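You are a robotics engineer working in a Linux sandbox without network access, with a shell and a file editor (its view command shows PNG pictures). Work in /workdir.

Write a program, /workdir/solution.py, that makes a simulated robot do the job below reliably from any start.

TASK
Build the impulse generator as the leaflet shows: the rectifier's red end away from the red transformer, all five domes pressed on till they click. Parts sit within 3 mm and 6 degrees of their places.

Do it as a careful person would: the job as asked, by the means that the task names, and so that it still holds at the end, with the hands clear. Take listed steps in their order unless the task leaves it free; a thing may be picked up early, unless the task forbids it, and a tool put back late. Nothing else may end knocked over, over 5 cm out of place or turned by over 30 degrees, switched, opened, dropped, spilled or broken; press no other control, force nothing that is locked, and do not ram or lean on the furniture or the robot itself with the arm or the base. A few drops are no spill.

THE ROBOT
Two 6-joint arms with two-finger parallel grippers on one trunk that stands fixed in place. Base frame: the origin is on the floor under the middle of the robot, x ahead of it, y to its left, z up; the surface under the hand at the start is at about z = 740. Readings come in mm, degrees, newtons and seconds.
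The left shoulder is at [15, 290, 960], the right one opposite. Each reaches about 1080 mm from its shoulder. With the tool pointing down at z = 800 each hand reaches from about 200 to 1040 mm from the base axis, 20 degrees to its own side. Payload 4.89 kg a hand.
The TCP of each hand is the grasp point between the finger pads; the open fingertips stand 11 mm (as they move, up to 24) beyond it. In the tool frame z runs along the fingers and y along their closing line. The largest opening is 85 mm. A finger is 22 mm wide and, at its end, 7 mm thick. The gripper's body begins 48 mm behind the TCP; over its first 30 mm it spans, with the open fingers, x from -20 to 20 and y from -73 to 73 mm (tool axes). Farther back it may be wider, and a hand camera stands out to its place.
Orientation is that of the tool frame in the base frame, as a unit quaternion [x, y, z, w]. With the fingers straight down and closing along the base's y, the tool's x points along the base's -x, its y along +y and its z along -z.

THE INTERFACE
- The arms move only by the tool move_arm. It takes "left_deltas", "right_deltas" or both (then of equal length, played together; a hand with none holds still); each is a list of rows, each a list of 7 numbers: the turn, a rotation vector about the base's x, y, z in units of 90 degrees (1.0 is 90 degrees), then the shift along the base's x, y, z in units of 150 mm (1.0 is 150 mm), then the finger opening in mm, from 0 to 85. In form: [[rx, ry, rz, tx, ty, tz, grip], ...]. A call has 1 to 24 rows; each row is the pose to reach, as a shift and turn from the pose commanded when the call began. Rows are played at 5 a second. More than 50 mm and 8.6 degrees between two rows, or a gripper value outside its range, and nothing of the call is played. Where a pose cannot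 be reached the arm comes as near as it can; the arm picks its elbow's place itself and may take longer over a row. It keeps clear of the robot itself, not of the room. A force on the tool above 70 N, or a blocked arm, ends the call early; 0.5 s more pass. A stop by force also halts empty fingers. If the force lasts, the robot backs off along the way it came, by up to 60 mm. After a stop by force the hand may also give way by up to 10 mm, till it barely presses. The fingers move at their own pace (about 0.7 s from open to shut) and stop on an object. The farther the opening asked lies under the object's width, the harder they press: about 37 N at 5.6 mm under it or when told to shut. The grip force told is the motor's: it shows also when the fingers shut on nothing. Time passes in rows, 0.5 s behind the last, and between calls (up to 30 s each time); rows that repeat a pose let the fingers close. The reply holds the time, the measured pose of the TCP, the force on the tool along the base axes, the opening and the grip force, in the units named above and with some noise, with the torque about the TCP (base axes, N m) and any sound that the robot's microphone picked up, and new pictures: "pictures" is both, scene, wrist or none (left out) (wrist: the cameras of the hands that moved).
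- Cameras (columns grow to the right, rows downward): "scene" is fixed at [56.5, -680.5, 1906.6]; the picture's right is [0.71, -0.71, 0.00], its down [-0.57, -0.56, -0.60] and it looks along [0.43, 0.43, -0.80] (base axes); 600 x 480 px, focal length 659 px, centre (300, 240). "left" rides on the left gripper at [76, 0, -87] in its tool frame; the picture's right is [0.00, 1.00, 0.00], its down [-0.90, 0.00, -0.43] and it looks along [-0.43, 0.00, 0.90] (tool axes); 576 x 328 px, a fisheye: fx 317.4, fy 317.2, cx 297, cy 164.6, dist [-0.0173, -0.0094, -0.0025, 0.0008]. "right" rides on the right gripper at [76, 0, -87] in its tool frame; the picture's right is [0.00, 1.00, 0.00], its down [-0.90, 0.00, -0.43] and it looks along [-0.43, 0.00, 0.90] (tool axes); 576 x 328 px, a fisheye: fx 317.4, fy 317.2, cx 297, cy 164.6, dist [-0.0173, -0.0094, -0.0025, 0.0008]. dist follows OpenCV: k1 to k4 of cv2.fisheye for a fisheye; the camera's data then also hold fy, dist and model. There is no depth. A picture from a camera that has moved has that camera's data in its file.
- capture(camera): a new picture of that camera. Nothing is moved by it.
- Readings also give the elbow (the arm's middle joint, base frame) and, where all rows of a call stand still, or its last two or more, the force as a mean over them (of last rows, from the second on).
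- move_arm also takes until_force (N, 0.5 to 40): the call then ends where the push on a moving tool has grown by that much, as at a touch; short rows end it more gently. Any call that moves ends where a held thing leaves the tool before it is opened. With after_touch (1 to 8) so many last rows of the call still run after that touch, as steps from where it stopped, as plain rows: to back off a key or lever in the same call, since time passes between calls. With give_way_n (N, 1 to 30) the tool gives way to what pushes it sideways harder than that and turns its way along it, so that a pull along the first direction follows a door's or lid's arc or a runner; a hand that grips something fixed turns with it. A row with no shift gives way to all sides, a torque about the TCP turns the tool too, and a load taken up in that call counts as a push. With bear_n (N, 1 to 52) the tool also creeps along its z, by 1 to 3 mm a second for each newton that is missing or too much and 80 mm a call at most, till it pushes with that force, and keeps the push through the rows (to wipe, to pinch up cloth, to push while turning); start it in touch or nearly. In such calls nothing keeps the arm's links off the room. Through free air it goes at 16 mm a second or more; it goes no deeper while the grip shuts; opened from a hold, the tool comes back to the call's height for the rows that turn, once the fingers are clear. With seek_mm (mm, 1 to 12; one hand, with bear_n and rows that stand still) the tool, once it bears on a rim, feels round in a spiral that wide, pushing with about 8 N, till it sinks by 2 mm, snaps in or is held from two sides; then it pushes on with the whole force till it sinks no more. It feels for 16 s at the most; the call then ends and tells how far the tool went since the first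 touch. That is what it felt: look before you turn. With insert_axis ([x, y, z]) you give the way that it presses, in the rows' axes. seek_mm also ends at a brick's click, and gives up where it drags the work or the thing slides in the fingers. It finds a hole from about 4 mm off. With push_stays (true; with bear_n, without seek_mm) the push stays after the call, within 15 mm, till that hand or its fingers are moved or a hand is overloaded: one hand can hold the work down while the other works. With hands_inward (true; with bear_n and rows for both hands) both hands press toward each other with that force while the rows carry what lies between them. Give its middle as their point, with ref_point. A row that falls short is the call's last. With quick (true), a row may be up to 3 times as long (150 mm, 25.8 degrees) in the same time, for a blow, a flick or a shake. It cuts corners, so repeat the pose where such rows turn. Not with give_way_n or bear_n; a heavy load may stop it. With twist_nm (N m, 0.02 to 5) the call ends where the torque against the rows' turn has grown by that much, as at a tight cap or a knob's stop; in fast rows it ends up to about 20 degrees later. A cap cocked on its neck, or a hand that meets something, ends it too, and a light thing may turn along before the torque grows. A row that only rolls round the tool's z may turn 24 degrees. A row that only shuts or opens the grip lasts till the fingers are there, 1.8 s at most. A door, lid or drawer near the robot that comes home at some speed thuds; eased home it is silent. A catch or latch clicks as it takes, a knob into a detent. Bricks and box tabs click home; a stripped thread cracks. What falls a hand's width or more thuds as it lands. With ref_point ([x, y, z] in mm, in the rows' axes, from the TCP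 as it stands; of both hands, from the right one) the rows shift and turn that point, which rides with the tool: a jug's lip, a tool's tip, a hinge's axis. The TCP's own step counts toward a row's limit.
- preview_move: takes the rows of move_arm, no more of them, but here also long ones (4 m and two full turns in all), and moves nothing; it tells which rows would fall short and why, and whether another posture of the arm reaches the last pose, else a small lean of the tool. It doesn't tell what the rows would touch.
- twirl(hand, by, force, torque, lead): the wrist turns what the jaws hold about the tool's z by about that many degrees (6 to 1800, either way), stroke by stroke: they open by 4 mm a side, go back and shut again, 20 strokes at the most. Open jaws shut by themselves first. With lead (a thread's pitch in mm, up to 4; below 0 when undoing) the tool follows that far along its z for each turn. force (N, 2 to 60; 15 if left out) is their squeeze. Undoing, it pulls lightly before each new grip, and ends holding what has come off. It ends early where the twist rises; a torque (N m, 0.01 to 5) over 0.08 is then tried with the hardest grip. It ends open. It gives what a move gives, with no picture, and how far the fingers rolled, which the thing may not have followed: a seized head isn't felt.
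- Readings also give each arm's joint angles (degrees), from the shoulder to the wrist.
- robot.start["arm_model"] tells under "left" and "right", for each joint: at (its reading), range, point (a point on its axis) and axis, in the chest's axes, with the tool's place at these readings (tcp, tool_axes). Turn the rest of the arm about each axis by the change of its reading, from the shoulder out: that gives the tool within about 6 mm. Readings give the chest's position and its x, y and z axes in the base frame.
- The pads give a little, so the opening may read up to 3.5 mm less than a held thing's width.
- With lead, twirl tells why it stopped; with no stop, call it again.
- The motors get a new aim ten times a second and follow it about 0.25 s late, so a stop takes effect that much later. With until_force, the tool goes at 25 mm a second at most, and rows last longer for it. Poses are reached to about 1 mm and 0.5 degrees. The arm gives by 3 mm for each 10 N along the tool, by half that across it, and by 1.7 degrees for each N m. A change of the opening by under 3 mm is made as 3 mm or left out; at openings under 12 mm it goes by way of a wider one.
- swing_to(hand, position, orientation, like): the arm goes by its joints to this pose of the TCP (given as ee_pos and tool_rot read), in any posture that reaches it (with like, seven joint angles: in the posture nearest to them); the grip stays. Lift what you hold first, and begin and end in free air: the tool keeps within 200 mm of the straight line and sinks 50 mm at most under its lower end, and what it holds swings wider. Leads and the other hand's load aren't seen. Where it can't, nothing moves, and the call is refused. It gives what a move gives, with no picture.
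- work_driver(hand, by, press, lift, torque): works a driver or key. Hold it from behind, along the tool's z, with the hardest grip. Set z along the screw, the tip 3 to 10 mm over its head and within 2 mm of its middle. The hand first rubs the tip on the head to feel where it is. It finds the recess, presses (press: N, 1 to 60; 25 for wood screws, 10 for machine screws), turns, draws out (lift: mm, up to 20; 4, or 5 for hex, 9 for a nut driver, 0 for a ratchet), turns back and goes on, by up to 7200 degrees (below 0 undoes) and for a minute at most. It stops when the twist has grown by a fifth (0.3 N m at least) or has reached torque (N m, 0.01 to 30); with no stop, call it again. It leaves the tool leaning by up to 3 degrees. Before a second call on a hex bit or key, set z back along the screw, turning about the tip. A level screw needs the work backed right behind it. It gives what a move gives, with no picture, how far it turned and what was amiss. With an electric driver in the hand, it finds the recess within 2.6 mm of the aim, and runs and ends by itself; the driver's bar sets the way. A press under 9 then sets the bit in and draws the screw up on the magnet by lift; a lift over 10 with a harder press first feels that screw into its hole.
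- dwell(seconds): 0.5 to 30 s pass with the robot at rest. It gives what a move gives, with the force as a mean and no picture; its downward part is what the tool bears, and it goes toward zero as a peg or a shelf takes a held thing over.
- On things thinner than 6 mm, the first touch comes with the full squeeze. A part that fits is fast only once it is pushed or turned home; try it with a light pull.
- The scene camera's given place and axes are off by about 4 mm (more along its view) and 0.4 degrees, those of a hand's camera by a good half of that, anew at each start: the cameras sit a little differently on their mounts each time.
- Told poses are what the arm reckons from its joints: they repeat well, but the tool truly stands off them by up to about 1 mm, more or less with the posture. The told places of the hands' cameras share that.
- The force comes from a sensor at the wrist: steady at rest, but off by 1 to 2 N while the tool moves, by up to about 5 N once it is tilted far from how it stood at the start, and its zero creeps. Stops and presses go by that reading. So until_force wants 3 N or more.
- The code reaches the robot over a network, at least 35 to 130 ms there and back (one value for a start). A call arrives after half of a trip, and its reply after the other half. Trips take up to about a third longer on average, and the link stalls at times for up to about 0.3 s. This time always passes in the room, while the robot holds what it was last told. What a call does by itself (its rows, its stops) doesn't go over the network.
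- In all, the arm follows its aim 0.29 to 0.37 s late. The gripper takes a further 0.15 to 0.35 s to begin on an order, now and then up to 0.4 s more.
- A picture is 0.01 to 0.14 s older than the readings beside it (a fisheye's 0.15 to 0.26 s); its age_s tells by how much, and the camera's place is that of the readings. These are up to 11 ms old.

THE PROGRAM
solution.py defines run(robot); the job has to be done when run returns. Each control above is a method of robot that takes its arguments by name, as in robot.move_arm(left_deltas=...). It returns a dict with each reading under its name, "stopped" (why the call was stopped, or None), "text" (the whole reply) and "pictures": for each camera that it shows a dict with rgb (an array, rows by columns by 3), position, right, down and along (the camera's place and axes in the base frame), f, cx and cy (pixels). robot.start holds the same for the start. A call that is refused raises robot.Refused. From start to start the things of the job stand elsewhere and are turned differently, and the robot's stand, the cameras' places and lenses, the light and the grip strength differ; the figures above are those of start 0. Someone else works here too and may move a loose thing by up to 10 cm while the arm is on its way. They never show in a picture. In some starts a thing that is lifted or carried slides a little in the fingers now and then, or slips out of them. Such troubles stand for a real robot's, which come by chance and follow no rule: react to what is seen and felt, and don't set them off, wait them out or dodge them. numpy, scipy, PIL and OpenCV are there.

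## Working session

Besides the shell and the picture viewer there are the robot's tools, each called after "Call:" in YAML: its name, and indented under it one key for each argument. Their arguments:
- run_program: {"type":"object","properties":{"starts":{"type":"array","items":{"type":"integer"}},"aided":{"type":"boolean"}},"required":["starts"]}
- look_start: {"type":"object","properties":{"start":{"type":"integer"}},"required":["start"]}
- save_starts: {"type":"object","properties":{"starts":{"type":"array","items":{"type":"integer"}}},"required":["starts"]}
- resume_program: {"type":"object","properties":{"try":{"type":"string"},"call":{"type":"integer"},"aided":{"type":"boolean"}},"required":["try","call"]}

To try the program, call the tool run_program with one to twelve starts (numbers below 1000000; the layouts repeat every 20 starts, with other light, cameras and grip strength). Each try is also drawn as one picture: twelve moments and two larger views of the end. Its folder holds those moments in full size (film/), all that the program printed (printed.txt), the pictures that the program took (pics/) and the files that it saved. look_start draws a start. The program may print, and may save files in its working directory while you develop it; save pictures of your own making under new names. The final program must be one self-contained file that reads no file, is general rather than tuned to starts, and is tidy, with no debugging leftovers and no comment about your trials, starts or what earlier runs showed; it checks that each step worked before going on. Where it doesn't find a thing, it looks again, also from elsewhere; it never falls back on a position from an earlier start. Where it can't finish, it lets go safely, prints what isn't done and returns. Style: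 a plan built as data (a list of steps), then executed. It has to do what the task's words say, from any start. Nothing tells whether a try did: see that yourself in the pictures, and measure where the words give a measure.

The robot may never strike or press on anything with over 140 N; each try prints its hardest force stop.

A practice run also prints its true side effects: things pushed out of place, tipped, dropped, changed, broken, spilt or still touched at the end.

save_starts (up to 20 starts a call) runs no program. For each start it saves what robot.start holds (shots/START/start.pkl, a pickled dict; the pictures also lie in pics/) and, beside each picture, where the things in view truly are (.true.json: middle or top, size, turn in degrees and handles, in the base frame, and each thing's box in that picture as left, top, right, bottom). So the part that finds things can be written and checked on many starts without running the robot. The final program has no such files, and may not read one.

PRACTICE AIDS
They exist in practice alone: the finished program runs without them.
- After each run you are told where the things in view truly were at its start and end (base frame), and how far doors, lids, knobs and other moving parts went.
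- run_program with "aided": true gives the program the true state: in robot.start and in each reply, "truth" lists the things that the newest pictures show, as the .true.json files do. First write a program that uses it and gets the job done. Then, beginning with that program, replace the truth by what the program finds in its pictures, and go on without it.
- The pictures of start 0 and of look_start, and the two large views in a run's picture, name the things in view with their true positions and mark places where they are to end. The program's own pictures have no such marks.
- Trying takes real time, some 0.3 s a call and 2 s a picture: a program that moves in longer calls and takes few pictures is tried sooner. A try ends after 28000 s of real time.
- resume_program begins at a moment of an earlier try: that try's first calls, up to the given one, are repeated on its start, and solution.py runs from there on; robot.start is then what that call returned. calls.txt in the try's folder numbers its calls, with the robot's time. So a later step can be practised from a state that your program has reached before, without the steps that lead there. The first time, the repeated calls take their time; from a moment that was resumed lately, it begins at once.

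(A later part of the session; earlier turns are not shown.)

```bash
cd /workdir && cat src/30_fit.py src/40_find.py
```

```text
# ------------------------------------------------------------------ fitting a shape to pictures

IN_PLACE = np.zeros((1, 3))


def grid(reach, step, axes=(X, Y)):
    steps = np.arange(-reach, reach + step / 2, step)
    return np.array(list(itertools.product(steps, repeat=len(axes)))) @ np.array(axes)


def outline_in(picture, curves, pose):
    """The curves' pixels and their normals in the picture."""
    pixels = picture.project(apply(pose, curves[:, :3]))
    along = unit(picture.project(apply(pose, curves[:, :3] + 0.1 * curves[:, 3:])) - pixels)
    return pixels, along[:, ::-1] * (-1, 1)


def find_edges(picture, pixels, normals, reach):
    """Seeks an edge across each point; gives where it lies and how much to trust it."""
    steps = np.arange(-reach - 1, reach + 1.01, 0.25)
    colours = picture.colours(pixels[:, None] + steps[:, None] * normals[:, None])
    slope, steps = length(colours[:, 4:] - colours[:, :-4]), steps[3:-3]
    before, here, after = slope[:, :-2], slope[:, 1:-1], slope[:, 2:]
    merit = (here >= before) * (here > after) * here * np.exp(-0.5 * (steps / reach) ** 2)
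    rows, peak = np.arange(len(pixels)), merit.argmax(1)
    before, here, after = before[rows, peak], here[rows, peak], after[rows, peak]
    offset = steps[peak] + 0.125 * (before - after) / np.minimum(before - 2 * here + after, -1e-6)
    trust = (merit[rows, peak] > 0) * here ** 2 / (here ** 2 + 10.0 ** 2)
    return pixels + np.clip(offset, -reach - 1, reach + 1)[:, None] * normals, trust


class Match:
    """Compares a shape with pictures, in which other things may hide it."""

    def __init__(self, shape, pictures, others=()):
        self.shape, self.pictures, self.others = shape, pictures, others

    def seen(self, picture, points):
        shown = picture.shows(points)
        for other in self.others:
            shown &= ~other.hides(points, place_of(picture.pose))
        return shown

    def curves(self, pose):
        """Each picture that shows some of the shape's edges, with these in the shape's frame."""
        for picture in self.pictures:
            curves = self.shape.edges(apply(inverse(pose), place_of(picture.pose)))
            curves = curves[self.seen(picture, apply(pose, curves[:, :3]))]
            if len(curves):
                yield picture, curves

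    def edge_scores(self, pose, offsets=IN_PLACE):
        """For each shift of the pose, how well the pictures' edges follow the shape's (-1 to 1)."""
        total, count = np.zeros(len(offsets)), 0
        for picture, curves in self.curves(pose):
            x, y = outline_in(picture, curves, pose)[1].T
            pixels = picture.project(apply(pose, curves[:, :3]) + offsets[:, None])
            grain = sample(picture.grain, pixels)
            total += grain[..., 0] @ (x * x - y * y) + grain[..., 1] @ (2 * x * y)
            count += len(curves)
        return total / max(count, 40)

    def paint_scores(self, pose, offsets=IN_PLACE):
        """For each shift, how well the shape's paints are borne out (0 to 1)."""
        values = {paint: [np.full((len(offsets), 3), 0.2)] for paint in self.shape.paints}
        for picture in self.pictures:
            eye = apply(inverse(pose), place_of(picture.pose))
            points, paints = self.shape.patches(eye, pose[2, :3])
            points = apply(pose, points)
            shown = self.seen(picture, points)
            for paint in set(paints[shown]):
                pixels = picture.project(points[shown & (paints == paint)] + offsets[:, None])
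                values[paint].append(sample(picture.paint(paint), pixels) / 255)
        shares = np.array([np.hstack(found).mean(1) for found in values.values()])
        return (shares.min(0) + shares.mean(0)) / 2

    def scores(self, pose, offsets=IN_PLACE):
        edges = np.maximum(self.edge_scores(pose, offsets), 0)
        return np.sqrt(edges * self.paint_scores(pose, offsets))

    def likeness(self, pose):
        return self.scores(pose)[0]

    def search(self, poses, offsets):
        """The best of these poses, each tried with all the shifts."""
        scores = np.array([self.scores(pose, offsets) for pose in poses])
        which, offset = np.unravel_index(scores.argmax(), scores.shape)
        return shift(offsets[offset]) @ poses[which]

    def refine(self, pose, give, frame=None, reaches=(3, 2, 1.5, 1.5), cameras=()):
        """Draws the shape's edges onto those of the pictures.

        give holds how far the pose may be off: three shifts and three turns in the frame's axes
        (the shape's own by default). The mounts of the given cameras are corrected along with it.
        """
        frame = pose if frame is None else frame
        give = np.r_[give, np.tile((2, 2, 2, 0.3, 0.3, 0.3), len(cameras))]
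        values = np.concatenate([np.zeros(6), *(camera.mount for camera in cameras)])
        free, rest = np.flatnonzero(give), inverse(frame) @ pose

        def posed(trial):
            for camera, mount in zip(cameras, trial[6:].reshape(-1, 6)):
                camera.mount = mount
            return frame @ nudge(trial) @ rest

        def misses(trial, pairs):
            now = posed(trial)
            return np.concatenate([((picture.project(apply(now, points)) - found) * normals).sum(1)
                                   for picture, points, normals, found, _ in pairs])

        for reach in reaches:
            now, pairs = posed(values), []
            for picture, curves in self.curves(now):
                pixels, normals = outline_in(picture, curves, now)
                pairs.append((picture, curves[:, :3], normals,
                              *find_edges(picture, pixels, normals, reach)))
            if not pairs:
                break
            trust, miss = np.concatenate([pair[4] for pair in pairs]), misses(values, pairs)
            slopes = np.column_stack([misses(values + 0.01 * np.eye(len(values))[k], pairs) - miss
                                      for k in free]) / 0.01
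            step, stiffness = np.zeros(len(free)), give[free] ** -2.0
            for width in np.geomspace(reach, max(reach / 4, 0.45), 6):
                weights = trust / (1 + ((miss + slopes @ step) / width) ** 2)
                step = -np.linalg.solve(slopes.T @ (weights[:, None] * slopes) + np.diag(stiffness),
                                        slopes.T @ (weights * miss) + stiffness * values[free])
            values[free] += step
        return posed(values)


# ------------------------------------------------------------------ finding things

CELL = 3.0
AREA = np.array([[240.0, -700.0], [1110.0, 700.0]])     # where things may stand
TABLE = 740.0
PLATE_GIVE = (5, 5, 0, 0, 0, 3)
LYING = turn(Y * 90)                                    # lays a shape's z along x
SURE = {**dict.fromkeys(COLUMNS + STICKS, 0.45),         # likenesses that leave no doubt
        'tail resistor': 0.55, CUP: 0.46, DOME: 0.69}
ATTITUDES = [turn(Z * 360 * k / count) @ turn(Y * 22.5 * step)
             for step, count in enumerate((1, 6, 11, 15, 16, 15, 11, 6, 1)) for k in range(count)]


class Overview:
    """Several pictures, without the known things, laid onto level planes and averaged."""

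    def __init__(self, pictures, known=()):
        self.pictures, self.layers, self.maps = pictures, {}, {}
        known = [thing for thing in known if thing.name != 'socket']
        self.covers = [picture.covered(known) for picture in pictures]
        steps = [np.arange(low, high, CELL) for low, high in AREA.T]
        self.places = np.stack(np.meshgrid(*steps, [TABLE], indexing='ij'), -1)[:, :, 0]

    def layer(self, height):
        """For each picture: the cells that it shows at this height, their pixels and weights."""
        if height not in self.layers:
            points, self.layers[height] = self.places.reshape(-1, 3) + Z * height, []
            for picture, cover in zip(self.pictures, self.covers):
                steep = unit(place_of(picture.pose) - points)[:, 2]
                cells = np.flatnonzero(steep > 0.68)
                pixels = picture.project(points[cells])
                shown = picture.shows(points[cells], pixels)
                shown[shown] = ~cover[tuple(pixels[shown].astype(int).T[::-1])]
                columns, rows = np.rint(pixels[shown]).astype(np.int16).T
                cells = cells[shown].astype(np.int32)
                self.layers[height].append((cells, rows, columns, np.float16(steep[cells] ** 2)))
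        return self.layers[height]

    def map(self, paint, height):
        if (paint, height) not in self.maps:
            total, weight = np.zeros((2, self.places.size // 3), np.float32)
            for picture, (cells, rows, columns, weights) in zip(self.pictures, self.layer(height)):
                total[cells] += picture.paint(paint)[rows, columns] / 255 * weights
                weight[cells] += weights
            self.maps[paint, height] = (total / (weight + 1e-3)).reshape(self.places.shape[:2])
        return self.maps[paint, height]

    def mean(self, paint, height, spots, yaw=0.0):
        """For each cell, the paint's share at these spots around it."""
        cells = np.rint(apply(turn(Z * yaw), spots)[:, :2] / CELL).astype(int)
        reach = np.abs(cells).max()
        kernel = np.zeros((2 * reach + 1,) * 2, np.float32)
        np.add.at(kernel, tuple((cells + reach).T), 1 / len(cells))
        return cv2.filter2D(self.map(paint, height), -1, kernel, borderType=cv2.BORDER_CONSTANT)

    def within(self, pose, low, high):
        """Which cells lie in a rectangle of this pose's frame."""
        local = apply(inverse(pose), self.places)[..., :2]
        return ((local > low) & (local < high)).all(-1)

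    def peaks(self, scorer, yaws, count=1, allowed=True):
        """The best places and yaws by the scorer, as poses on the table with their scores."""
        scores = np.array([scorer(yaw) for yaw in yaws])
        best, found = np.where(allowed, scores.max(0), -np.inf), []
        for _ in range(count):
            cell = np.unravel_index(best.argmax(), best.shape)
            yaw = yaws[scores[(slice(None), *cell)].argmax()]
            found.append((shift(self.places[cell]) @ turn(Z * yaw), best[cell]))
            best[length(self.places - self.places[cell]) < 22] = -np.inf
        return found

    def best_views(self, place, count=6):
        shown = [picture for picture in self.pictures if picture.shows(place[None])[0]
                 and unit(place_of(picture.pose) - place)[2] > 0.62]
        return sorted(shown, key=lambda picture: length(place_of(picture.pose) - place))[:count]


def patch(half_x, half_y, x=0.0, y=0.0, step=CELL):
    return block((x - half_x, y - half_y, 0), (x + half_x, y + half_y, 0), step)


def circle(radius, colour):
    return ring(radius, 0, CELL)[:, :3] + post(colour)


def find_plate(view):
    def scorer(yaw):
        rings = sum(view.mean(colour, 16, circle(28.5, colour), yaw)
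                    for colour in ('yellow', 'blue', 'brown'))
        return (rings + view.mean('grey', 16, patch(90, 144, step=9), yaw)
                + view.mean('red', 16, circle(20, 'red'), yaw)) / 5

    pose, score = view.peaks(scorer, np.arange(-180, 180, 4))[0]
    if score > 0.4:
        pose = Match(SHAPES['plate'], view.pictures).refine(
            shift(Z * PLATE_THICK) @ pose, PLATE_GIVE, reaches=(6, 4, 3))
        return Thing('plate', pose)


def calibrate(plate, pictures, others):
    """Corrects the plate's pose and the cameras' mounts, each of these from several guesses."""
    cameras = list(dict.fromkeys(picture.camera for picture in pictures))
    for camera in cameras:
        match = Match(plate.shape, [own for own in pictures if own.camera is camera], others)
        fits = []
        for guess in grid(0.8, 0.8, np.eye(6)[3:5]):
            camera.mount = guess
            pose = match.refine(plate.pose, PLATE_GIVE, reaches=(5, 3, 2, 1.5), cameras=[camera])
            fits.append((match.edge_scores(pose)[0], camera.mount, pose))
        _, camera.mount, plate.pose = max(fits, key=lambda fit: fit[0])
    plate.pose = Match(plate.shape, pictures, others).refine(plate.pose, PLATE_GIVE, cameras=cameras)


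def find_table(view, plate):
    """The corners of the green top round the plate."""
    green = cv2.erode((view.map('table', 0) > 0.7).astype(np.uint8), np.ones((3, 3), np.uint8))
    patches = cv2.connectedComponents(green, connectivity=4)[1]
    around = patches[view.within(plate.pose, (-150, -200), (150, 200))]
    places = view.places[patches == np.bincount(around, around > 0).argmax(), :2]
    return np.array([places.min(0), places.max(0)])


class Clutter:
    """What stands on the blue table next to this one: all through which no top has been seen."""

    def __init__(self, table):
        axes = (np.arange(*table[:, 0], 6), table[1, 1] + np.arange(45, 285, 6),
                TABLE + np.arange(3, 175, 6))
        self.points = np.stack(np.meshgrid(*axes, indexing='ij'), -1)
        self.solid = np.ones(self.points.shape[:-1], bool)

    @property
    def hull(self):
        return self.points[self.solid & ~binary_erosion(self.solid)]

    def carve(self, pictures):
        for picture in pictures:
            bare = np.maximum(picture.paint('table'), picture.paint('blue'))
            bare = cv2.erode(bare, np.ones((5, 5))) > 127
            points = self.points[self.solid]
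            pixels = picture.project(points)
            through = picture.shows(points, pixels)
            through[through] = bare[tuple(pixels[through].astype(int).T[::-1])]
            self.solid[self.solid] = ~through
            self.solid = np.logical_and.accumulate(self.solid, axis=2)


def find_rack(view):
    def scorer(yaw):
        return (view.mean('wood', 8, patch(92, 52, step=6), yaw)
                - view.mean('wood', 8, frame_of(101, 61, 0, 6)[:, :3], yaw))

    pose, score = view.peaks(scorer, np.arange(-90, 90, 4))[0]
    if score > 0.35:
        match = Match(SHAPES['rack'], view.best_views(place_of(pose)))
        return Thing('rack', match.refine(pose, (5, 5, 0, 0, 0, 3), reaches=(5, 3, 2)))


def find_leaflet(view):
    ends = np.vstack([patch(0, 9, 8, y) for y in (-228, 228)])

    def scorer(yaw):
        face = sum(view.mean('table', height, patch(0, 204, height * 143 / 265), yaw)
                   for height in (16, 88))
        return (view.mean('table', 8, patch(3, 204, -10), yaw) - face
                + view.mean('table', 16, ends, yaw) / 2
                + view.mean('grey', 88, patch(0, 204, 88 * 143 / 265), yaw) / 2)

    pose, score = view.peaks(scorer, np.arange(-45, 46, 2))[0]
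    if score > 0.9:
        match = Match(SHAPES['leaflet'], view.pictures)
        return Thing('leaflet', match.refine(pose, (5, 5, 0, 0, 0, 2), reaches=(8, 5, 3)))


def likely_places(view, shape, rest, count, allowed, by_edges=False):
    """Where the overview has the paints that the shape shows when it rests so."""
    eye = apply(inverse(rest), (100, 0, 5000))
    points, paints = shape.patches(eye, rest[2, :3])
    groups = {paint: apply(rest, points[paints == paint]) for paint in set(paints)}
    points, _, paints = shape.skin
    for paint in set(paints) - set(groups) - {'', 'grey', 'metal'}:
        groups[paint] = apply(rest, points[paints == paint] * (0.4, 0.4, 1))
    if by_edges:
        groups['edges'] = apply(rest, shape.edges(eye)[:, :3])
    around = patch(66, 66)
    gaps = cKDTree(apply(rest, shape.hull) * (1, 1, 0)).query(around)[0]
    halo = around[(gaps > 6) & (gaps < 10)]

    def contrast(paint, spots, yaw):
        height = 8 * round(spots[:, 2].mean() / 8)
        return view.mean(paint, height, spots, yaw) - 0.7 * view.mean(paint, height, halo, yaw)

    yaws = [0] if abs(rest[2, 2]) > 0.9 else np.arange(0, 360, 15)
    peaks = view.peaks(lambda yaw: sum(contrast(*group, yaw) for group in groups.items()),
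                       yaws, count, allowed)
    return [pose @ rest for pose, score in peaks if score > (0.1 if by_edges else 0.25)]


def grounded(shape, attitude, place):
    """The pose in this attitude with the shape's middle over the place and its lowest point on it."""
    lowest = apply(attitude, shape.hull)[:, 2].min()
    return shift(place - np.r_[apply(attitude, shape.middle)[:2], lowest]) @ attitude


def fit_resting(name, pose, match, reach):
    """The pose of a part that rests within about this reach of the given pose."""
    thing = Thing(name, pose)
    tilt = 10 * thing.fallen
    yaws = [0] if not (name in STICKS or tilt) else range(-18, 19, 6) if reach > 5 else (-6, 0, 6)
    pose = match.search([turned_about(thing.middle, yaw) @ pose for yaw in yaws], grid(reach, 1.5))
    if name in STICKS:
        return match.refine(pose, (3, 3, 3, 0, 6, 5), pose @ inverse(LYING), (4, 3, 2, 1.5))
    pivot, depth = shift(match.shape.middle), 1.5 * thing.fallen
    pose = match.refine(pose, (3, 3, depth, tilt, tilt, 0), pose @ pivot,
                        (5, 4, 3, 2) if tilt else (3, 2))
    if name != DOME:
        pose = max((pose @ turn(Z * yaw) for yaw in range(-45, 45, 5)),
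                   key=lambda trial: match.edge_scores(trial, grid(0.5, 0.5)).max())
    return match.refine(pose, (2, 2, depth, tilt, tilt, 5 * (name != DOME)), pose @ pivot,
                        (2, 1.5, 1.5))


def settled(name, pose, match, ground):
    """The part's pose, set level on the ground if it is nearly so."""
    if name in STICKS and abs(pose[2, 3] - ground - 9) < 2.5 and abs(pose[2, 2]) < 0.085:
        flat = shift((*place_of(pose)[:2], ground + 9)) @ turn(Z * heading(pose[:3, 2]))
        return match.refine(flat @ LYING, (2, 2, 0, 0, 0, 3), flat, (2, 1.5))
    if Thing(name, pose).fallen and abs(pose[2, 3] - ground) < 3 and pose[2, 2] > 0.99:
        return fit_resting(name, shift((*place_of(pose)[:2], ground)), match, 1.5)
    return pose


def rests_freely(name, pose):
    """Whether a round part can lie so without leaning on something."""
    tilt = length(swing(Z, pose[:3, 2]))
    if name == DOME:
        return not 5 < tilt < 155
    return tilt < 5 or 84 < tilt < 98 or (name == CUP and 148 < tilt < 166)


def best_apart(rated, distance):
    """Of these (merit, place), the places from the best on, but none near a better one."""
    places = []
    for _, place in sorted(rated, key=lambda pair: -pair[0]):
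        if all(length(place - other) > distance for other in places):
            places.append(place)
    return places


def overlap(first, second):
    """Whether two parts would have to stand in each other."""
    return length(first.middle - second.middle) < 12 or any(
        a.shape.contains(apply(inverse(a.pose), b.hull)).mean() > 0.06
        for a, b in ((first, second), (second, first)))


class Search:
    """Finds the loose parts in some pictures.

    A trial is a part in a pose with its merit, which is 1 where the pictures leave no doubt.
    """

    def __init__(self, pictures, bench):
        self.bench, self.found, self.trials = bench, [], []
        self.view = view = Overview(pictures, bench.built)
        self.free = (view.within(np.eye(4), bench.table[0] - 25, bench.table[1] + (25, 200))
                     & ~view.within(bench.leaflet.pose, (-10, -215), (290, 215))
                     & (cKDTree(bench.clutter.hull).query(view.places, distance_upper_bound=9)[0] > 8))

    def first_look(self):
        """The plainer a part looks, the later it is sought, so that it isn't taken for another."""
        for name in (*COLUMNS, CUP, *STICKS, DOME):
            for pose in self.laid_out(name):
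                self.try_pose(name, pose)
            self.accept(1.0)

    def look_again(self, known):
        """Sees which parts have stayed; the others may be anywhere, in any attitude."""
        for thing in known:
            self.try_pose(thing.name, thing.pose)
        self.accept(0.85)
        bench = self.bench
        self.view = Overview(self.view.pictures, bench.built + self.found)
        self.free &= self.view.within(np.eye(4), bench.table[0] - 5, bench.table[1] + (5, 200))
        for name in self.missing:
            for pose in self.laid_out(name):
                self.try_pose(name, pose)
            self.try_fallen(name)

    @property
    def missing(self):
        return self.bench.wanted - Counter(thing.name for thing in self.found)

    def fits_in(self, thing):
        return not any(overlap(thing, other) for other in self.found + self.bench.built)

    def match(self, name, place):
        return Match(SHAPES[name], self.view.best_views(place), self.bench.built + self.found)

    def places(self, name, rest, cells, by_edges=False):
        count = self.missing[name] + (6 if SHAPES[name].inside else 3)
        return likely_places(self.view, SHAPES[name], rest, count, cells & self.free, by_edges)

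    def try_pose(self, name, pose):
        thing = Thing(name, pose)
        match = self.match(name, thing.middle)
        odds = 0.87 ** sum(length(thing.middle - place) < 25 for place in self.bench.tried_in_vain)
        if match.paint_scores(pose)[0] > 0.2:
            thing.pose = fit_resting(name, pose, match, 6 if thing.fallen else 3)
            if thing.fallen:
                ground = self.bench.ground(thing.middle)
                thing.pose = settled(name, thing.pose, match, ground)
                lift = max(abs(thing.hull[:, 2].min() - ground) - 3, 0)
                odds *= (1 if rests_freely(name, thing.pose) else 0.75) / (1 + (lift / 8) ** 2)
            self.trials.append((odds * match.likeness(thing.pose) / SURE[name], thing))

    def laid_out(self, name):
        """Likely poses as the kit is laid out: standing on the table, a stick also raised."""
        view, bench = self.view, self.bench
        low = ~view.within(bench.plate.pose, (-105, -160), (105, 160))
        rests = [(np.eye(4), low)]
        if name in STICKS:
            raised = view.within(bench.plate.pose, (-115, -170), (115, 170))
            if bench.rack:
                raised |= view.within(bench.rack.pose, (-105, -65), (105, 65))
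            rests = [(shift(Z * 10) @ LYING, low), (shift(Z * 23) @ LYING, raised)]
        return [pose for rest, cells in rests for pose in self.places(name, rest, cells)]

    def try_fallen(self, name):
        """Seeks a part in any attitude, on the plate and the rack too."""
        on_plate = self.view.within(self.bench.plate.pose, np.negative(PLATE_HALF), PLATE_HALF)
        if name in COLUMNS:
            for ground, cells in ((0 * Z, ~on_plate), (PLATE_THICK * Z, on_plate)):
                lying = grounded(SHAPES[name], turn(Y * 92), ground)
                for pose in self.places(name, shift(ground), cells, by_edges=True):
                    self.try_pose(name, pose)
                for pose in self.places(name, lying, cells, by_edges=True):
                    self.try_pose(name, pose)
                    self.try_pose(name, turned_about(Thing(name, pose).middle, 180) @ pose)
        elif name in STICKS:
            for pose in self.laid_out(name):
                turned = [turned_about(place_of(pose), yaw) @ pose for yaw in range(0, 360, 10)]
                self.try_pose(name, self.match(name, place_of(pose)).search(turned, grid(12, 2)))
        else:
            places = [place_of(pose) for pose in self.places(DOME, np.eye(4), ~on_plate)]
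            for place in places + self.round_things_on_plate():
                self.try_attitudes(name, np.r_[place[:2], self.bench.ground(place)])

    def round_things_on_plate(self):
        """Their places; paint is of no use for this on the grey plate."""
        scans, posts = [], [place_of(tower[0].pose) for tower in self.bench.towers.values()]
        for tile in apply(self.bench.plate.pose, patch(76, 133, step=38)):
            match = self.match(DOME, tile)
            poses = [grounded(match.shape, turn(Y * tilt), tile) for tilt in (0, 180)]
            thing = Thing(DOME, match.search(poses, grid(19, 2)))
            if length((thing.middle - posts)[:, :2]).min() > 28 and self.fits_in(thing):
                scans.append((match.likeness(thing.pose), thing.middle))
        return best_apart(scans, 20)[:3]

    def try_attitudes(self, name, place):
        match = self.match(name, place + Z * 15)
        poses = sorted((match.search([grounded(match.shape, attitude, place)], grid(8, 2))
                        for attitude in ATTITUDES), key=match.likeness)
        for freely in (True, False):
            for pose in [pose for pose in poses if rests_freely(name, pose) == freely][-3:]:
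                self.try_pose(name, pose)

    def accept(self, least):
        for merit, thing in sorted(self.trials, key=lambda trial: -trial[0]):
            if merit > least and self.missing[thing.name] and self.fits_in(thing):
                self.found.append(thing)
                gaps = length((self.view.places - thing.middle)[..., :2])
                self.free &= gaps > thing.shape.radius + 8

    def doubts(self):
        """The places that call for a closer look."""
        return best_apart([(merit, thing.middle) for merit, thing in self.trials
                           if merit > 0.5 and self.missing[thing.name] and self.fits_in(thing)], 40)
```

```bash
cd /workdir && cat src/50_hand.py src/60_plan.py src/70_bench.py
```

```text
# ------------------------------------------------------------------ the hands

CRUISE = TABLE + 215        # a load at this height clears everything but the leaflet
HIGH = TABLE + 310          # and the hand at this height clears that too


class Setback(Exception):
    """Something didn't go as planned; the step has to be taken up afresh."""


class Hand:
    """One arm, moved by absolute poses of its tool."""

    def __init__(self, robot, side):
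        self.robot, self.side, self.camera = robot, side, Camera()
        self.sign = 1 if side == 'left' else -1
        self.home = tool_pose((430, 480 * self.sign, HIGH))
        self.reply, self.heard, self.grip = robot.start, '', 85.0
        self.aim = self.tool
        self.load, self.hold = None, None       # the part in the fingers and its pose there
        model = robot.start['arm_model'][side]
        chest = shift(robot.start['chest position'])
        chest[:3, :3] = np.transpose(robot.start['chest axes'])
        points, axes = apply(chest, model['point']), np.array(model['axis']) @ chest[:3, :3].T
        self.shoulder = points[0]
        self.stretch = sum(length(np.cross(points[b] - points[a], axes[1]))
                           for a, b in ((1, 3), (3, 4)))
        self.sidestep = (points[5] - points[0]) @ axes[1]
        self.wrist_link = abs((points[6] - points[5]) @ axes[5])
        self.tool_link = abs((apply(chest, model['tcp']) - points[5]) @ axes[6])

    def reading(self, name):
        return np.array(self.reply[f'{self.side}_{name}'], float)

    @property
    def tool(self):
        pose = shift(self.reading('ee_pos'))
        pose[:3, :3] = Rotation.from_quat(self.reading('tool_rot')).as_matrix()
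        return pose

    @property
    def opening(self):
        return float(self.reading('grip_width'))

    @property
    def holding(self):
        """Whether the load still keeps the fingers apart."""
        return bool(self.load) and self.opening > self.load.width - 5

    def wrist(self, tool):
        """The wrist's three joints, from the tool back, and the way that the arm points."""
        outer = place_of(tool) - self.tool_link * tool[:3, 2]
        ahead = outer - self.shoulder
        way = heading(ahead) - math.degrees(math.asin(np.clip(self.sidestep / length(ahead[:2]), -1, 1)))
        across = turn(Z * way)[:3, 1]
        inner = outer - self.wrist_link * unit(cross(tool[:3, 2], across))
        return np.array([outer, inner, inner - self.sidestep * across]), way

    def strain(self, tool):
        """How awkward this pose is for the arm: 0 at best, infinite out of reach."""
        joints, way = self.wrist(tool)
        spare = self.stretch - length(joints[2] - self.shoulder)
        yaw, off = yaw_and_swing(tool)
        if (not 14 < spare < 590 or max(abs(yaw), abs(yaw - way)) > 155 or length(off) > 55
                or tool[1, 3] * self.sign < -270):
            return math.inf
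        return (length(off) / 20) ** 2 + ((yaw - way) / 110) ** 2 + 10 / spare

    def within_reach(self, tool):
        """The pose, drawn toward the shoulder as far as it has to be."""
        back = unit((self.shoulder - place_of(tool)) * (1, 1, 0))
        poses = (shift(back * distance) @ tool for distance in range(0, 400, 15))
        return next((pose for pose in poses if self.strain(pose) < math.inf), self.home)

    def play(self, poses, **options):
        """One call through these poses. False if it ended early or fell short."""
        start = self.aim
        rows = [[*rotation_vector(pose @ inverse(start)) / 90,
                 *(place_of(pose) - place_of(start)) / 150, self.grip] for pose in poses]
        self.reply = self.robot.move_arm(**{f'{self.side}_deltas': np.array(rows).tolist()}, **options)
        text = self.reply['text']
        self.heard += ''.join(line for line in text.splitlines() if line.startswith('heard'))
        done = not self.reply['stopped'] and 'out of reach' not in text
        if done:
            self.aim = poses[-1]
        elif 'lies on the row' in text:
            way = place_of(poses[-1]) - place_of(start)
            gone = (place_of(self.tool) - place_of(start)) @ way / max(way @ way, 1e-6)
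            self.aim = between(start, poses[-1], gone)
        else:
            self.aim = self.tool
        return done

    def move(self, *goals, rest=0):
        """Goes through free air in straight legs that begin and end gently."""
        poses = []
        for start, goal in zip((self.aim, *goals), goals):
            rows = max(length(place_of(goal) - place_of(start)) / 45,
                       length(np.subtract(*(np.r_[yaw_and_swing(p)] for p in (start, goal)))) / 8)
            ramp = [0.25, 0.6] if rows > 1.7 else [0.5] if rows > 0.3 else []
            shares = np.cumsum(ramp + [1] * math.ceil(max(rows - 2 * sum(ramp), 0.1)) + ramp[::-1])
            poses += [between(start, goal, share) for share in shares / shares[-1] if rows > 0.003]
        poses += [goals[-1]] * rest
        for first in range(0, len(poses), 24):
            if not self.play(poses[first:first + 24]):
                raise Setback(f'the {self.side} arm was stopped: {self.reply["stopped"]}')

    def retreat(self, *goals):
        """Like move, but it goes on after one stop, as when the load is lost on the way."""
        try:
            self.move(*goals)
        except Setback:
            self.move(*goals)

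    def feel(self, goal, force, step):
        """Goes slowly toward the goal till something is touched. True if it was."""
        rows = min(math.ceil(length(place_of(goal) - place_of(self.aim)) / step + 0.01), 24)
        return not self.play([between(self.aim, goal, (k + 1) / rows) for k in range(rows)],
                             until_force=force)

        self.grip = float(opening)
        self.play([self.aim] * 4)

    def look(self, *goals):
        """Goes by these poses, comes to rest and takes a picture."""
        self.move(*goals, rest=2)
        astray = length(place_of(self.tool) - place_of(self.aim)) > 1.2
        self.aim = between(self.aim, self.tool, 1.0 if astray else 0.4)
        data = self.robot.capture(camera=self.side)['pictures'][self.side]
        return Picture(data, self.camera, self.tool, self.opening)


# ------------------------------------------------------------------ choosing grips and ways

CORNERS = np.array(list(itertools.product((0, 1), repeat=3)))


def way_in(tool):
    """The pose from which the open fingers slide round a part: up, but along the pads."""
    return shift(20 * unit(Z - tool[2, 1] * tool[:3, 1])) @ tool


def hover(tool):
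    """The pose over a grip from which the camera sees the part well."""
    return at_height(way_in(tool), max(TABLE + 145, tool[2, 3] + 65))


class Room:
    """What a hand has to keep clear of."""

    def __init__(self, hulls):
        self.points = np.vstack(hulls)
        self.tree, self.columns = cKDTree(self.points), np.ascontiguousarray(self.points.T)

    def gap(self, hand, tool, opening, closed=None, axial=1.0):
        """The room left round the hand and the wrist, up to 25 mm.

        Room ahead of the fingers counts axial times, since heights are known better.
        """
        boxes = np.concatenate([finger_boxes(opening, closed), BODY_BOXES])
        low, high = boxes[:, 0], boxes[:, 1]
        lowest = apply(tool, low[:, None] + CORNERS * (high - low)[:, None])[..., 2].min()
        if lowest < TABLE + 1:
            return lowest - TABLE - 1
        local = np.float32(tool[:3, :3].T @ (self.columns - tool[:3, 3:]))
        low, high = np.float32([low, high + 0.75 * Z])[..., None]
        local = local.compress(((local > low.min(0) - 25) & (local < high.max(0) + 25)).all(0), 1)
        beyond = np.maximum(low - local, local - high)
        x, y, z = np.maximum(beyond, 0).swapaxes(0, 1)
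        gaps = np.sqrt(x * x + y * y + (axial * z) ** 2) + np.minimum(beyond.max(1), 0)
        joints, _ = hand.wrist(tool)
        forearm = joints[2] + 250 * unit(hand.shoulder + 100 * Z - joints[2])
        links = np.linspace(joints, np.vstack([joints[1:], forearm]), 6).reshape(-1, 3)
        return min(gaps.min(initial=25), self.tree.query(links, distance_upper_bound=80)[0].min() - 55)

    def load_gap(self, thing):
        return self.tree.query(thing.hull[::3], distance_upper_bound=40)[0].min()

    def entry(self, hand, tool, width, leeway=0.0):
        """The cost of bringing the fingers round a part here, and the opening for that."""
        best, tool = (math.inf, None), shift(Z * leeway) @ tool
        for slack in (2.5, 4.5, 7.0):
            opening, gap = width + 2 * slack, 1.5 * slack
            for pose in (tool, way_in(tool), between(way_in(tool), hover(tool), 0.4), hover(tool)):
                gap = min(gap, self.gap(hand, pose, opening, width, axial=8) + leeway)
                if gap < 1:
                    return best
            best = min(best, (10 / min(gap, 10) - 1, opening), key=lambda option: option[0])
            if gap < 1.5 * slack:
                break
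        return best

    def route(self, hand, goal):
        """The poses by which the hand gets to the goal, up, across and down, if it can."""
        def clear(pose):
            if hand.strain(pose) == math.inf or self.gap(hand, pose, max(hand.opening, hand.grip)) < 8:
                return False
            return not hand.load or self.load_gap(Thing(hand.load.name, pose @ hand.hold)) > 10

        start = hand.aim
        if length((place_of(goal) - place_of(start))[:2]) < 60:
            if all(clear(between(start, goal, share)) for share in np.linspace(0.1, 1, 10)):
                return [goal]
        for height, back in itertools.product((CRUISE, HIGH + 40), (0, 90, 180, 300)):
            first, last = (at_height(pose, max(height, pose[2, 3])) for pose in (start, goal))
            drawn = [shift(-X * min(back, max(pose[0, 3] - 400, 0))) @ pose for pose in (first, last)]
            poses = [first, *(drawn if back else ()), last]
            if all(clear(between(a, b, share)) for a, b in zip(poses, poses[1:])
                   for share in np.linspace(0, 1, 15)[1:-1]):
                return poses + [goal]
        return []

    def admits(self, hand, tool, opening, margin):
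        """Whether the hand can get to this pose and has the margin of room there."""
        return (full_strain(hand, tool) < math.inf and self.gap(hand, tool, opening) > margin
                and bool(self.route(hand, tool)))


def stick_grips(thing, tip):
    for yaw, lean, roll, along, bite in itertools.product(
            (0, 180), range(-36, 37, 12), range(-36, 37, 12),
            (-32, -26, -18, -9, 0, 9, 18, 26, 32), (7, 4.5, 2)):
        frame = thing.pose @ inverse(LYING) @ shift(X * along) @ turn(X * roll)
        yield ((along / 12) ** 2 + ((7 - bite) / 2.5) ** 2,
               frame @ tool_pose((0, 0, 0), yaw, lean) @ shift(Z * (bite - tip)))


def top_grips(thing, tip):
    frame = shift(place_of(thing.pose)) @ turn(swing(Z, thing.pose[:3, 2]))
    for yaw, lean in itertools.product(range(-150, 151, 10), (-24, -12, 0, 8, 16, 24, 32)):
        slant = math.radians(abs(lean))
        lowest = tip * math.cos(slant) + 11 * math.sin(slant)
        height = 75 if thing.name in COLUMNS else lowest + (6 if thing.name == CUP else 2)
        yield 0.0, frame @ tool_pose(Z * height, yaw, lean)


def offering_lean(hold):
    """The tool's lean that shows a toppled part's top to the other hand, if the wrist has one."""
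    upright = math.degrees(math.atan2(-hold[0, 2], -hold[2, 2])) % 360
    return min(upright - 5, 142) if 85 < upright < 183 else None


def toppled_grips(thing, tip):
    """Grips that leave the top free; those are cheap with which it can be turned upward."""
    waist = {CUP: 13.0, DOME: 4.5}.get(thing.name, 9.0)
    for yaw, lean, bite in itertools.product(range(0, 360, 12), range(0, 360, 10), (12, 8, 4)):
        grip = tool_pose(Z * waist, yaw, lean) @ shift(Z * (bite - tip))
        if (thing.pose @ grip)[2, 2] < -0.75:
            offer = offering_lean(inverse(grip))
            yield (((lean - offer) / 20) ** 2 if offer else 9) + ((12 - bite) / 5) ** 2, thing.pose @ grip


def grips(thing):
    """The tool poses that would grip the part, each with its cost."""
    kind = stick_grips if thing.name in STICKS else toppled_grips if thing.toppled else top_grips
    return kind(thing, fingertip(thing.width))


def alike(name, pose):
    """The poses in which the part does as well as in this one."""
    if name in STICKS:
        ends = (0,) if name == 'rectifier stick' else (0, 180)
        return [pose @ turn(X * end) @ turn(Z * spin) for end in ends for spin in range(-48, 49, 12)]
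    return [pose @ turn(Z * yaw) for yaw in range(0, 360, 10 if name == DOME else 90)]


@dataclass
class Choice:
    """A hand's pose at one end of a move, with the opening to come or leave with."""
    cost: float
    hand: Hand = None
    tool: np.ndarray = None
    opening: float = None


def full_strain(hand, tool):
    strain = hand.strain(tool)
    return strain if strain == math.inf or hand.strain(at_height(tool, CRUISE)) < math.inf else math.inf


def choose_release(hand, width, hold, goals, room, limit=math.inf, leeway=0.0):
    """The best way to bring a part that is held so to one of the goals (cost, pose)."""
    best, to_tool = Choice(limit), inverse(hold)
    options = [(cost + full_strain(hand, goal @ to_tool), goal @ to_tool)
               for cost, goal in goals if cost < limit]
    for cost, tool in sorted(options, key=lambda option: option[0]):
        if cost >= best.cost:
            break
        squeeze, opening = room.entry(hand, tool, width, leeway)
        if cost + squeeze < best.cost:
            best = Choice(cost + squeeze, hand, tool, opening)
    return best


def choose_grip(hands, thing, room, goals=None, ready=None):
    """The best grip on the part, with which it can be brought to one of the goals if any.

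    A ready hand is over the part already and would rather not turn.
    """
    options = []
    for (cost, tool), hand in itertools.product(grips(thing), hands):
        if ready:
            cost += angle_between(tool, hand.aim) / 100 if hand is ready else 2
        options.append((cost + full_strain(hand, tool), hand, tool))
    best, tried = Choice(30.0), 0
    for cost, hand, tool in sorted(options, key=lambda option: option[0]):
        if cost >= best.cost or (best.hand and tried > 40):
            break
        squeeze, opening = room.entry(hand, tool, thing.width)
        cost += squeeze
        if goals and cost < best.cost:
            hold, tried = inverse(tool) @ thing.pose, tried + 1
            release = choose_release(hand, thing.width, hold, goals, room, best.cost - cost)
            cost += release.cost if release.hand else math.inf
        if cost < best.cost and room.route(hand, hover(tool)):
            best = Choice(cost, hand, tool, opening)
    return best


# ------------------------------------------------------------------ the bench

SEATS = {'socket': 6.0, 'transformer': 90.6, **dict.fromkeys(COLUMNS, 84.6), CUP: 26.0}
STICK_SEAT = 19.0           # a stick's axis over the foot of its cups
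KIT = Counter({**dict.fromkeys(COLUMNS + STICKS, 1), CUP: 5, DOME: 5})


def seat_on(name, bases):
    """The pose of a part that sits on these parts; a stick's red end points to the second."""
    if name in STICKS:
        first, second = (place_of(base.pose) for base in bases)
        return shift((first + second) / 2 + Z * STICK_SEAT) @ turn(Z * heading(second - first)) @ LYING
    return bases[0].pose @ shift(Z * SEATS[bases[0].name])


def rests(thing, spot):
    """The ways to put a part down here, each as the poses that take up the same room.

    What has toppled stays so, but lies across the table, which suits either wrist.
    """
    if thing.toppled:
        attitude = turn(Z * -heading(thing.pose[:3, 2])) @ thing.pose
        return [[grounded(thing.shape, turn(Z * yaw) @ attitude, spot)] for yaw in (-90, 90)]
    poses = [shift(spot) @ turn(Z * yaw) for yaw in range(0, 360, 30)]
    if thing.name in STICKS:
        return [[pose @ shift(Z * 9) @ LYING @ turn(Z * spin) for spin in range(-36, 37, 18)]
                for pose in poses]
    return [poses]


class Bench:
    """What is known of the things on the table."""

    def __init__(self, plate, table, leaflet, rack):
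        self.plate, self.table, self.leaflet, self.rack = plate, table, leaflet, rack
        self.clutter = Clutter(table)
        self.towers = {colour: [Thing('transformer' if colour == 'red' else 'socket',
                                      plate.pose @ shift(post(colour)))] for colour in POSTS}
        self.bridges, self.loose, self.clicked = {}, [], set()
        self.grippers = []                      # of a hand that holds a part up for the other
        self.tried_in_vain = []                 # places where a part seemed to be but wasn't

    @property
    def built(self):
        return sum(self.towers.values(), list(self.bridges.values()))

    @property
    def wanted(self):
        return KIT - Counter(thing.name for thing in self.built)

    def ground(self, place):
        """The height of what lies under this place: the plate, the rack's board or the table."""
        for thing, half, top in ((self.plate, PLATE_HALF, PLATE_THICK), (self.rack, (95, 55), 8)):
            if thing and (np.abs(apply(inverse(thing.pose), place)[:2]) < half).all():
                return TABLE + top
        return TABLE

    def finished_towers(self):
        """The towers as they will stand, for keeping clear of them."""
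        parts, cups = [], {}
        for colour, (base, *_) in self.towers.items():
            for name in (CUP, DOME) if colour == 'red' else (COLUMNS[0], CUP, DOME):
                base = Thing(name, seat_on(name, [base]))
                parts.append(base)
            cups[colour] = parts[-2]
        return parts + [Thing(STICKS[0], seat_on(STICKS[0], [cups[colour] for colour in track]))
                        for track in TRACKS]

    def bases(self, posts):
        return [self.towers[colour][-1] for colour in posts]

    def has(self, name, posts):
        return posts in self.bridges or self.towers[posts[0]][-1].name == name

    def add(self, thing, posts):
        if thing.name in STICKS:
            self.bridges[posts] = thing
        else:
            self.towers[posts[0]].append(thing)

    def forget(self, name, posts):
        if self.has(name, posts):
            self.bridges.pop(posts) if name in STICKS else self.towers[posts[0]].pop()

    def match(self, thing, pictures, extra=()):
        others = [other for other in (*self.built, *self.loose, *self.grippers, *extra)
                  if other is not thing and other.name != 'socket']
        return Match(thing.shape, pictures, others)

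    def locate_top(self, colour, picture, held):
        """Sees where the top part of a tower stands within its play."""
        top = self.towers[colour][-1]
        match, offsets = self.match(top, [picture], [held]), grid(3, 0.5)
        pose = shift((apply(self.plate.pose, post(colour)) - place_of(top.pose)) * (1, 1, 0)) @ top.pose
        scores = match.edge_scores(pose, offsets) - 0.02 * length(offsets)
        top.pose = match.refine(shift(offsets[scores.argmax()]) @ pose, (1.2, 1.2, 0, 0, 0, 0),
                                reaches=(2, 1.5, 1.5))

    def room(self, without=(), extra=()):
        things = [self.plate, self.leaflet, self.rack, self.clutter, *self.built, *self.loose,
                  *self.grippers, *extra]
        return Room([thing.hull for thing in things if thing and thing not in without])

    def parking(self, thing):
        """Poses on the bare table, clear of the towers to come, each with its cost."""
        room = self.room([thing], self.finished_towers())
        spots = block((*self.table[0] + 50, TABLE), (*self.table[1] - 50, TABLE), 12)
        spots = spots[apply(inverse(self.leaflet.pose), spots)[:, 0] < -30]
        heights = room.points[:, 2] - TABLE
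        gaps, tall_gaps = (cKDTree(room.points[(heights >= low) & (heights < 150), :2])
                           .query(spots[:, :2])[0] for low in (0, 60))
        costs = (120 / np.clip(gaps, 1, 60) + 300 / np.clip(tall_gaps, 1, 140)
                 + length(spots - place_of(self.plate.pose)) / 400)
        costs[gaps < thing.shape.radius + 16] = math.inf
        goals = []
        for side in (1, -1) * 5:
            best = np.where(spots[:, 1] * side > 0, costs, math.inf).argmin()
            spot, cost = spots[best], costs[best]
            costs[length(spots - spot) < 60] = math.inf
            for poses in rests(thing, spot) if cost < math.inf else ():
                gap = room.load_gap(Thing(thing.name, poses[0]))
                goals += [(cost + 30 / min(gap, 30) - 1, pose) for pose in poses if gap > 14]
        least = min([cost for cost, _ in goals], default=0)
        return [(cost - least, pose) for cost, pose in goals]
```

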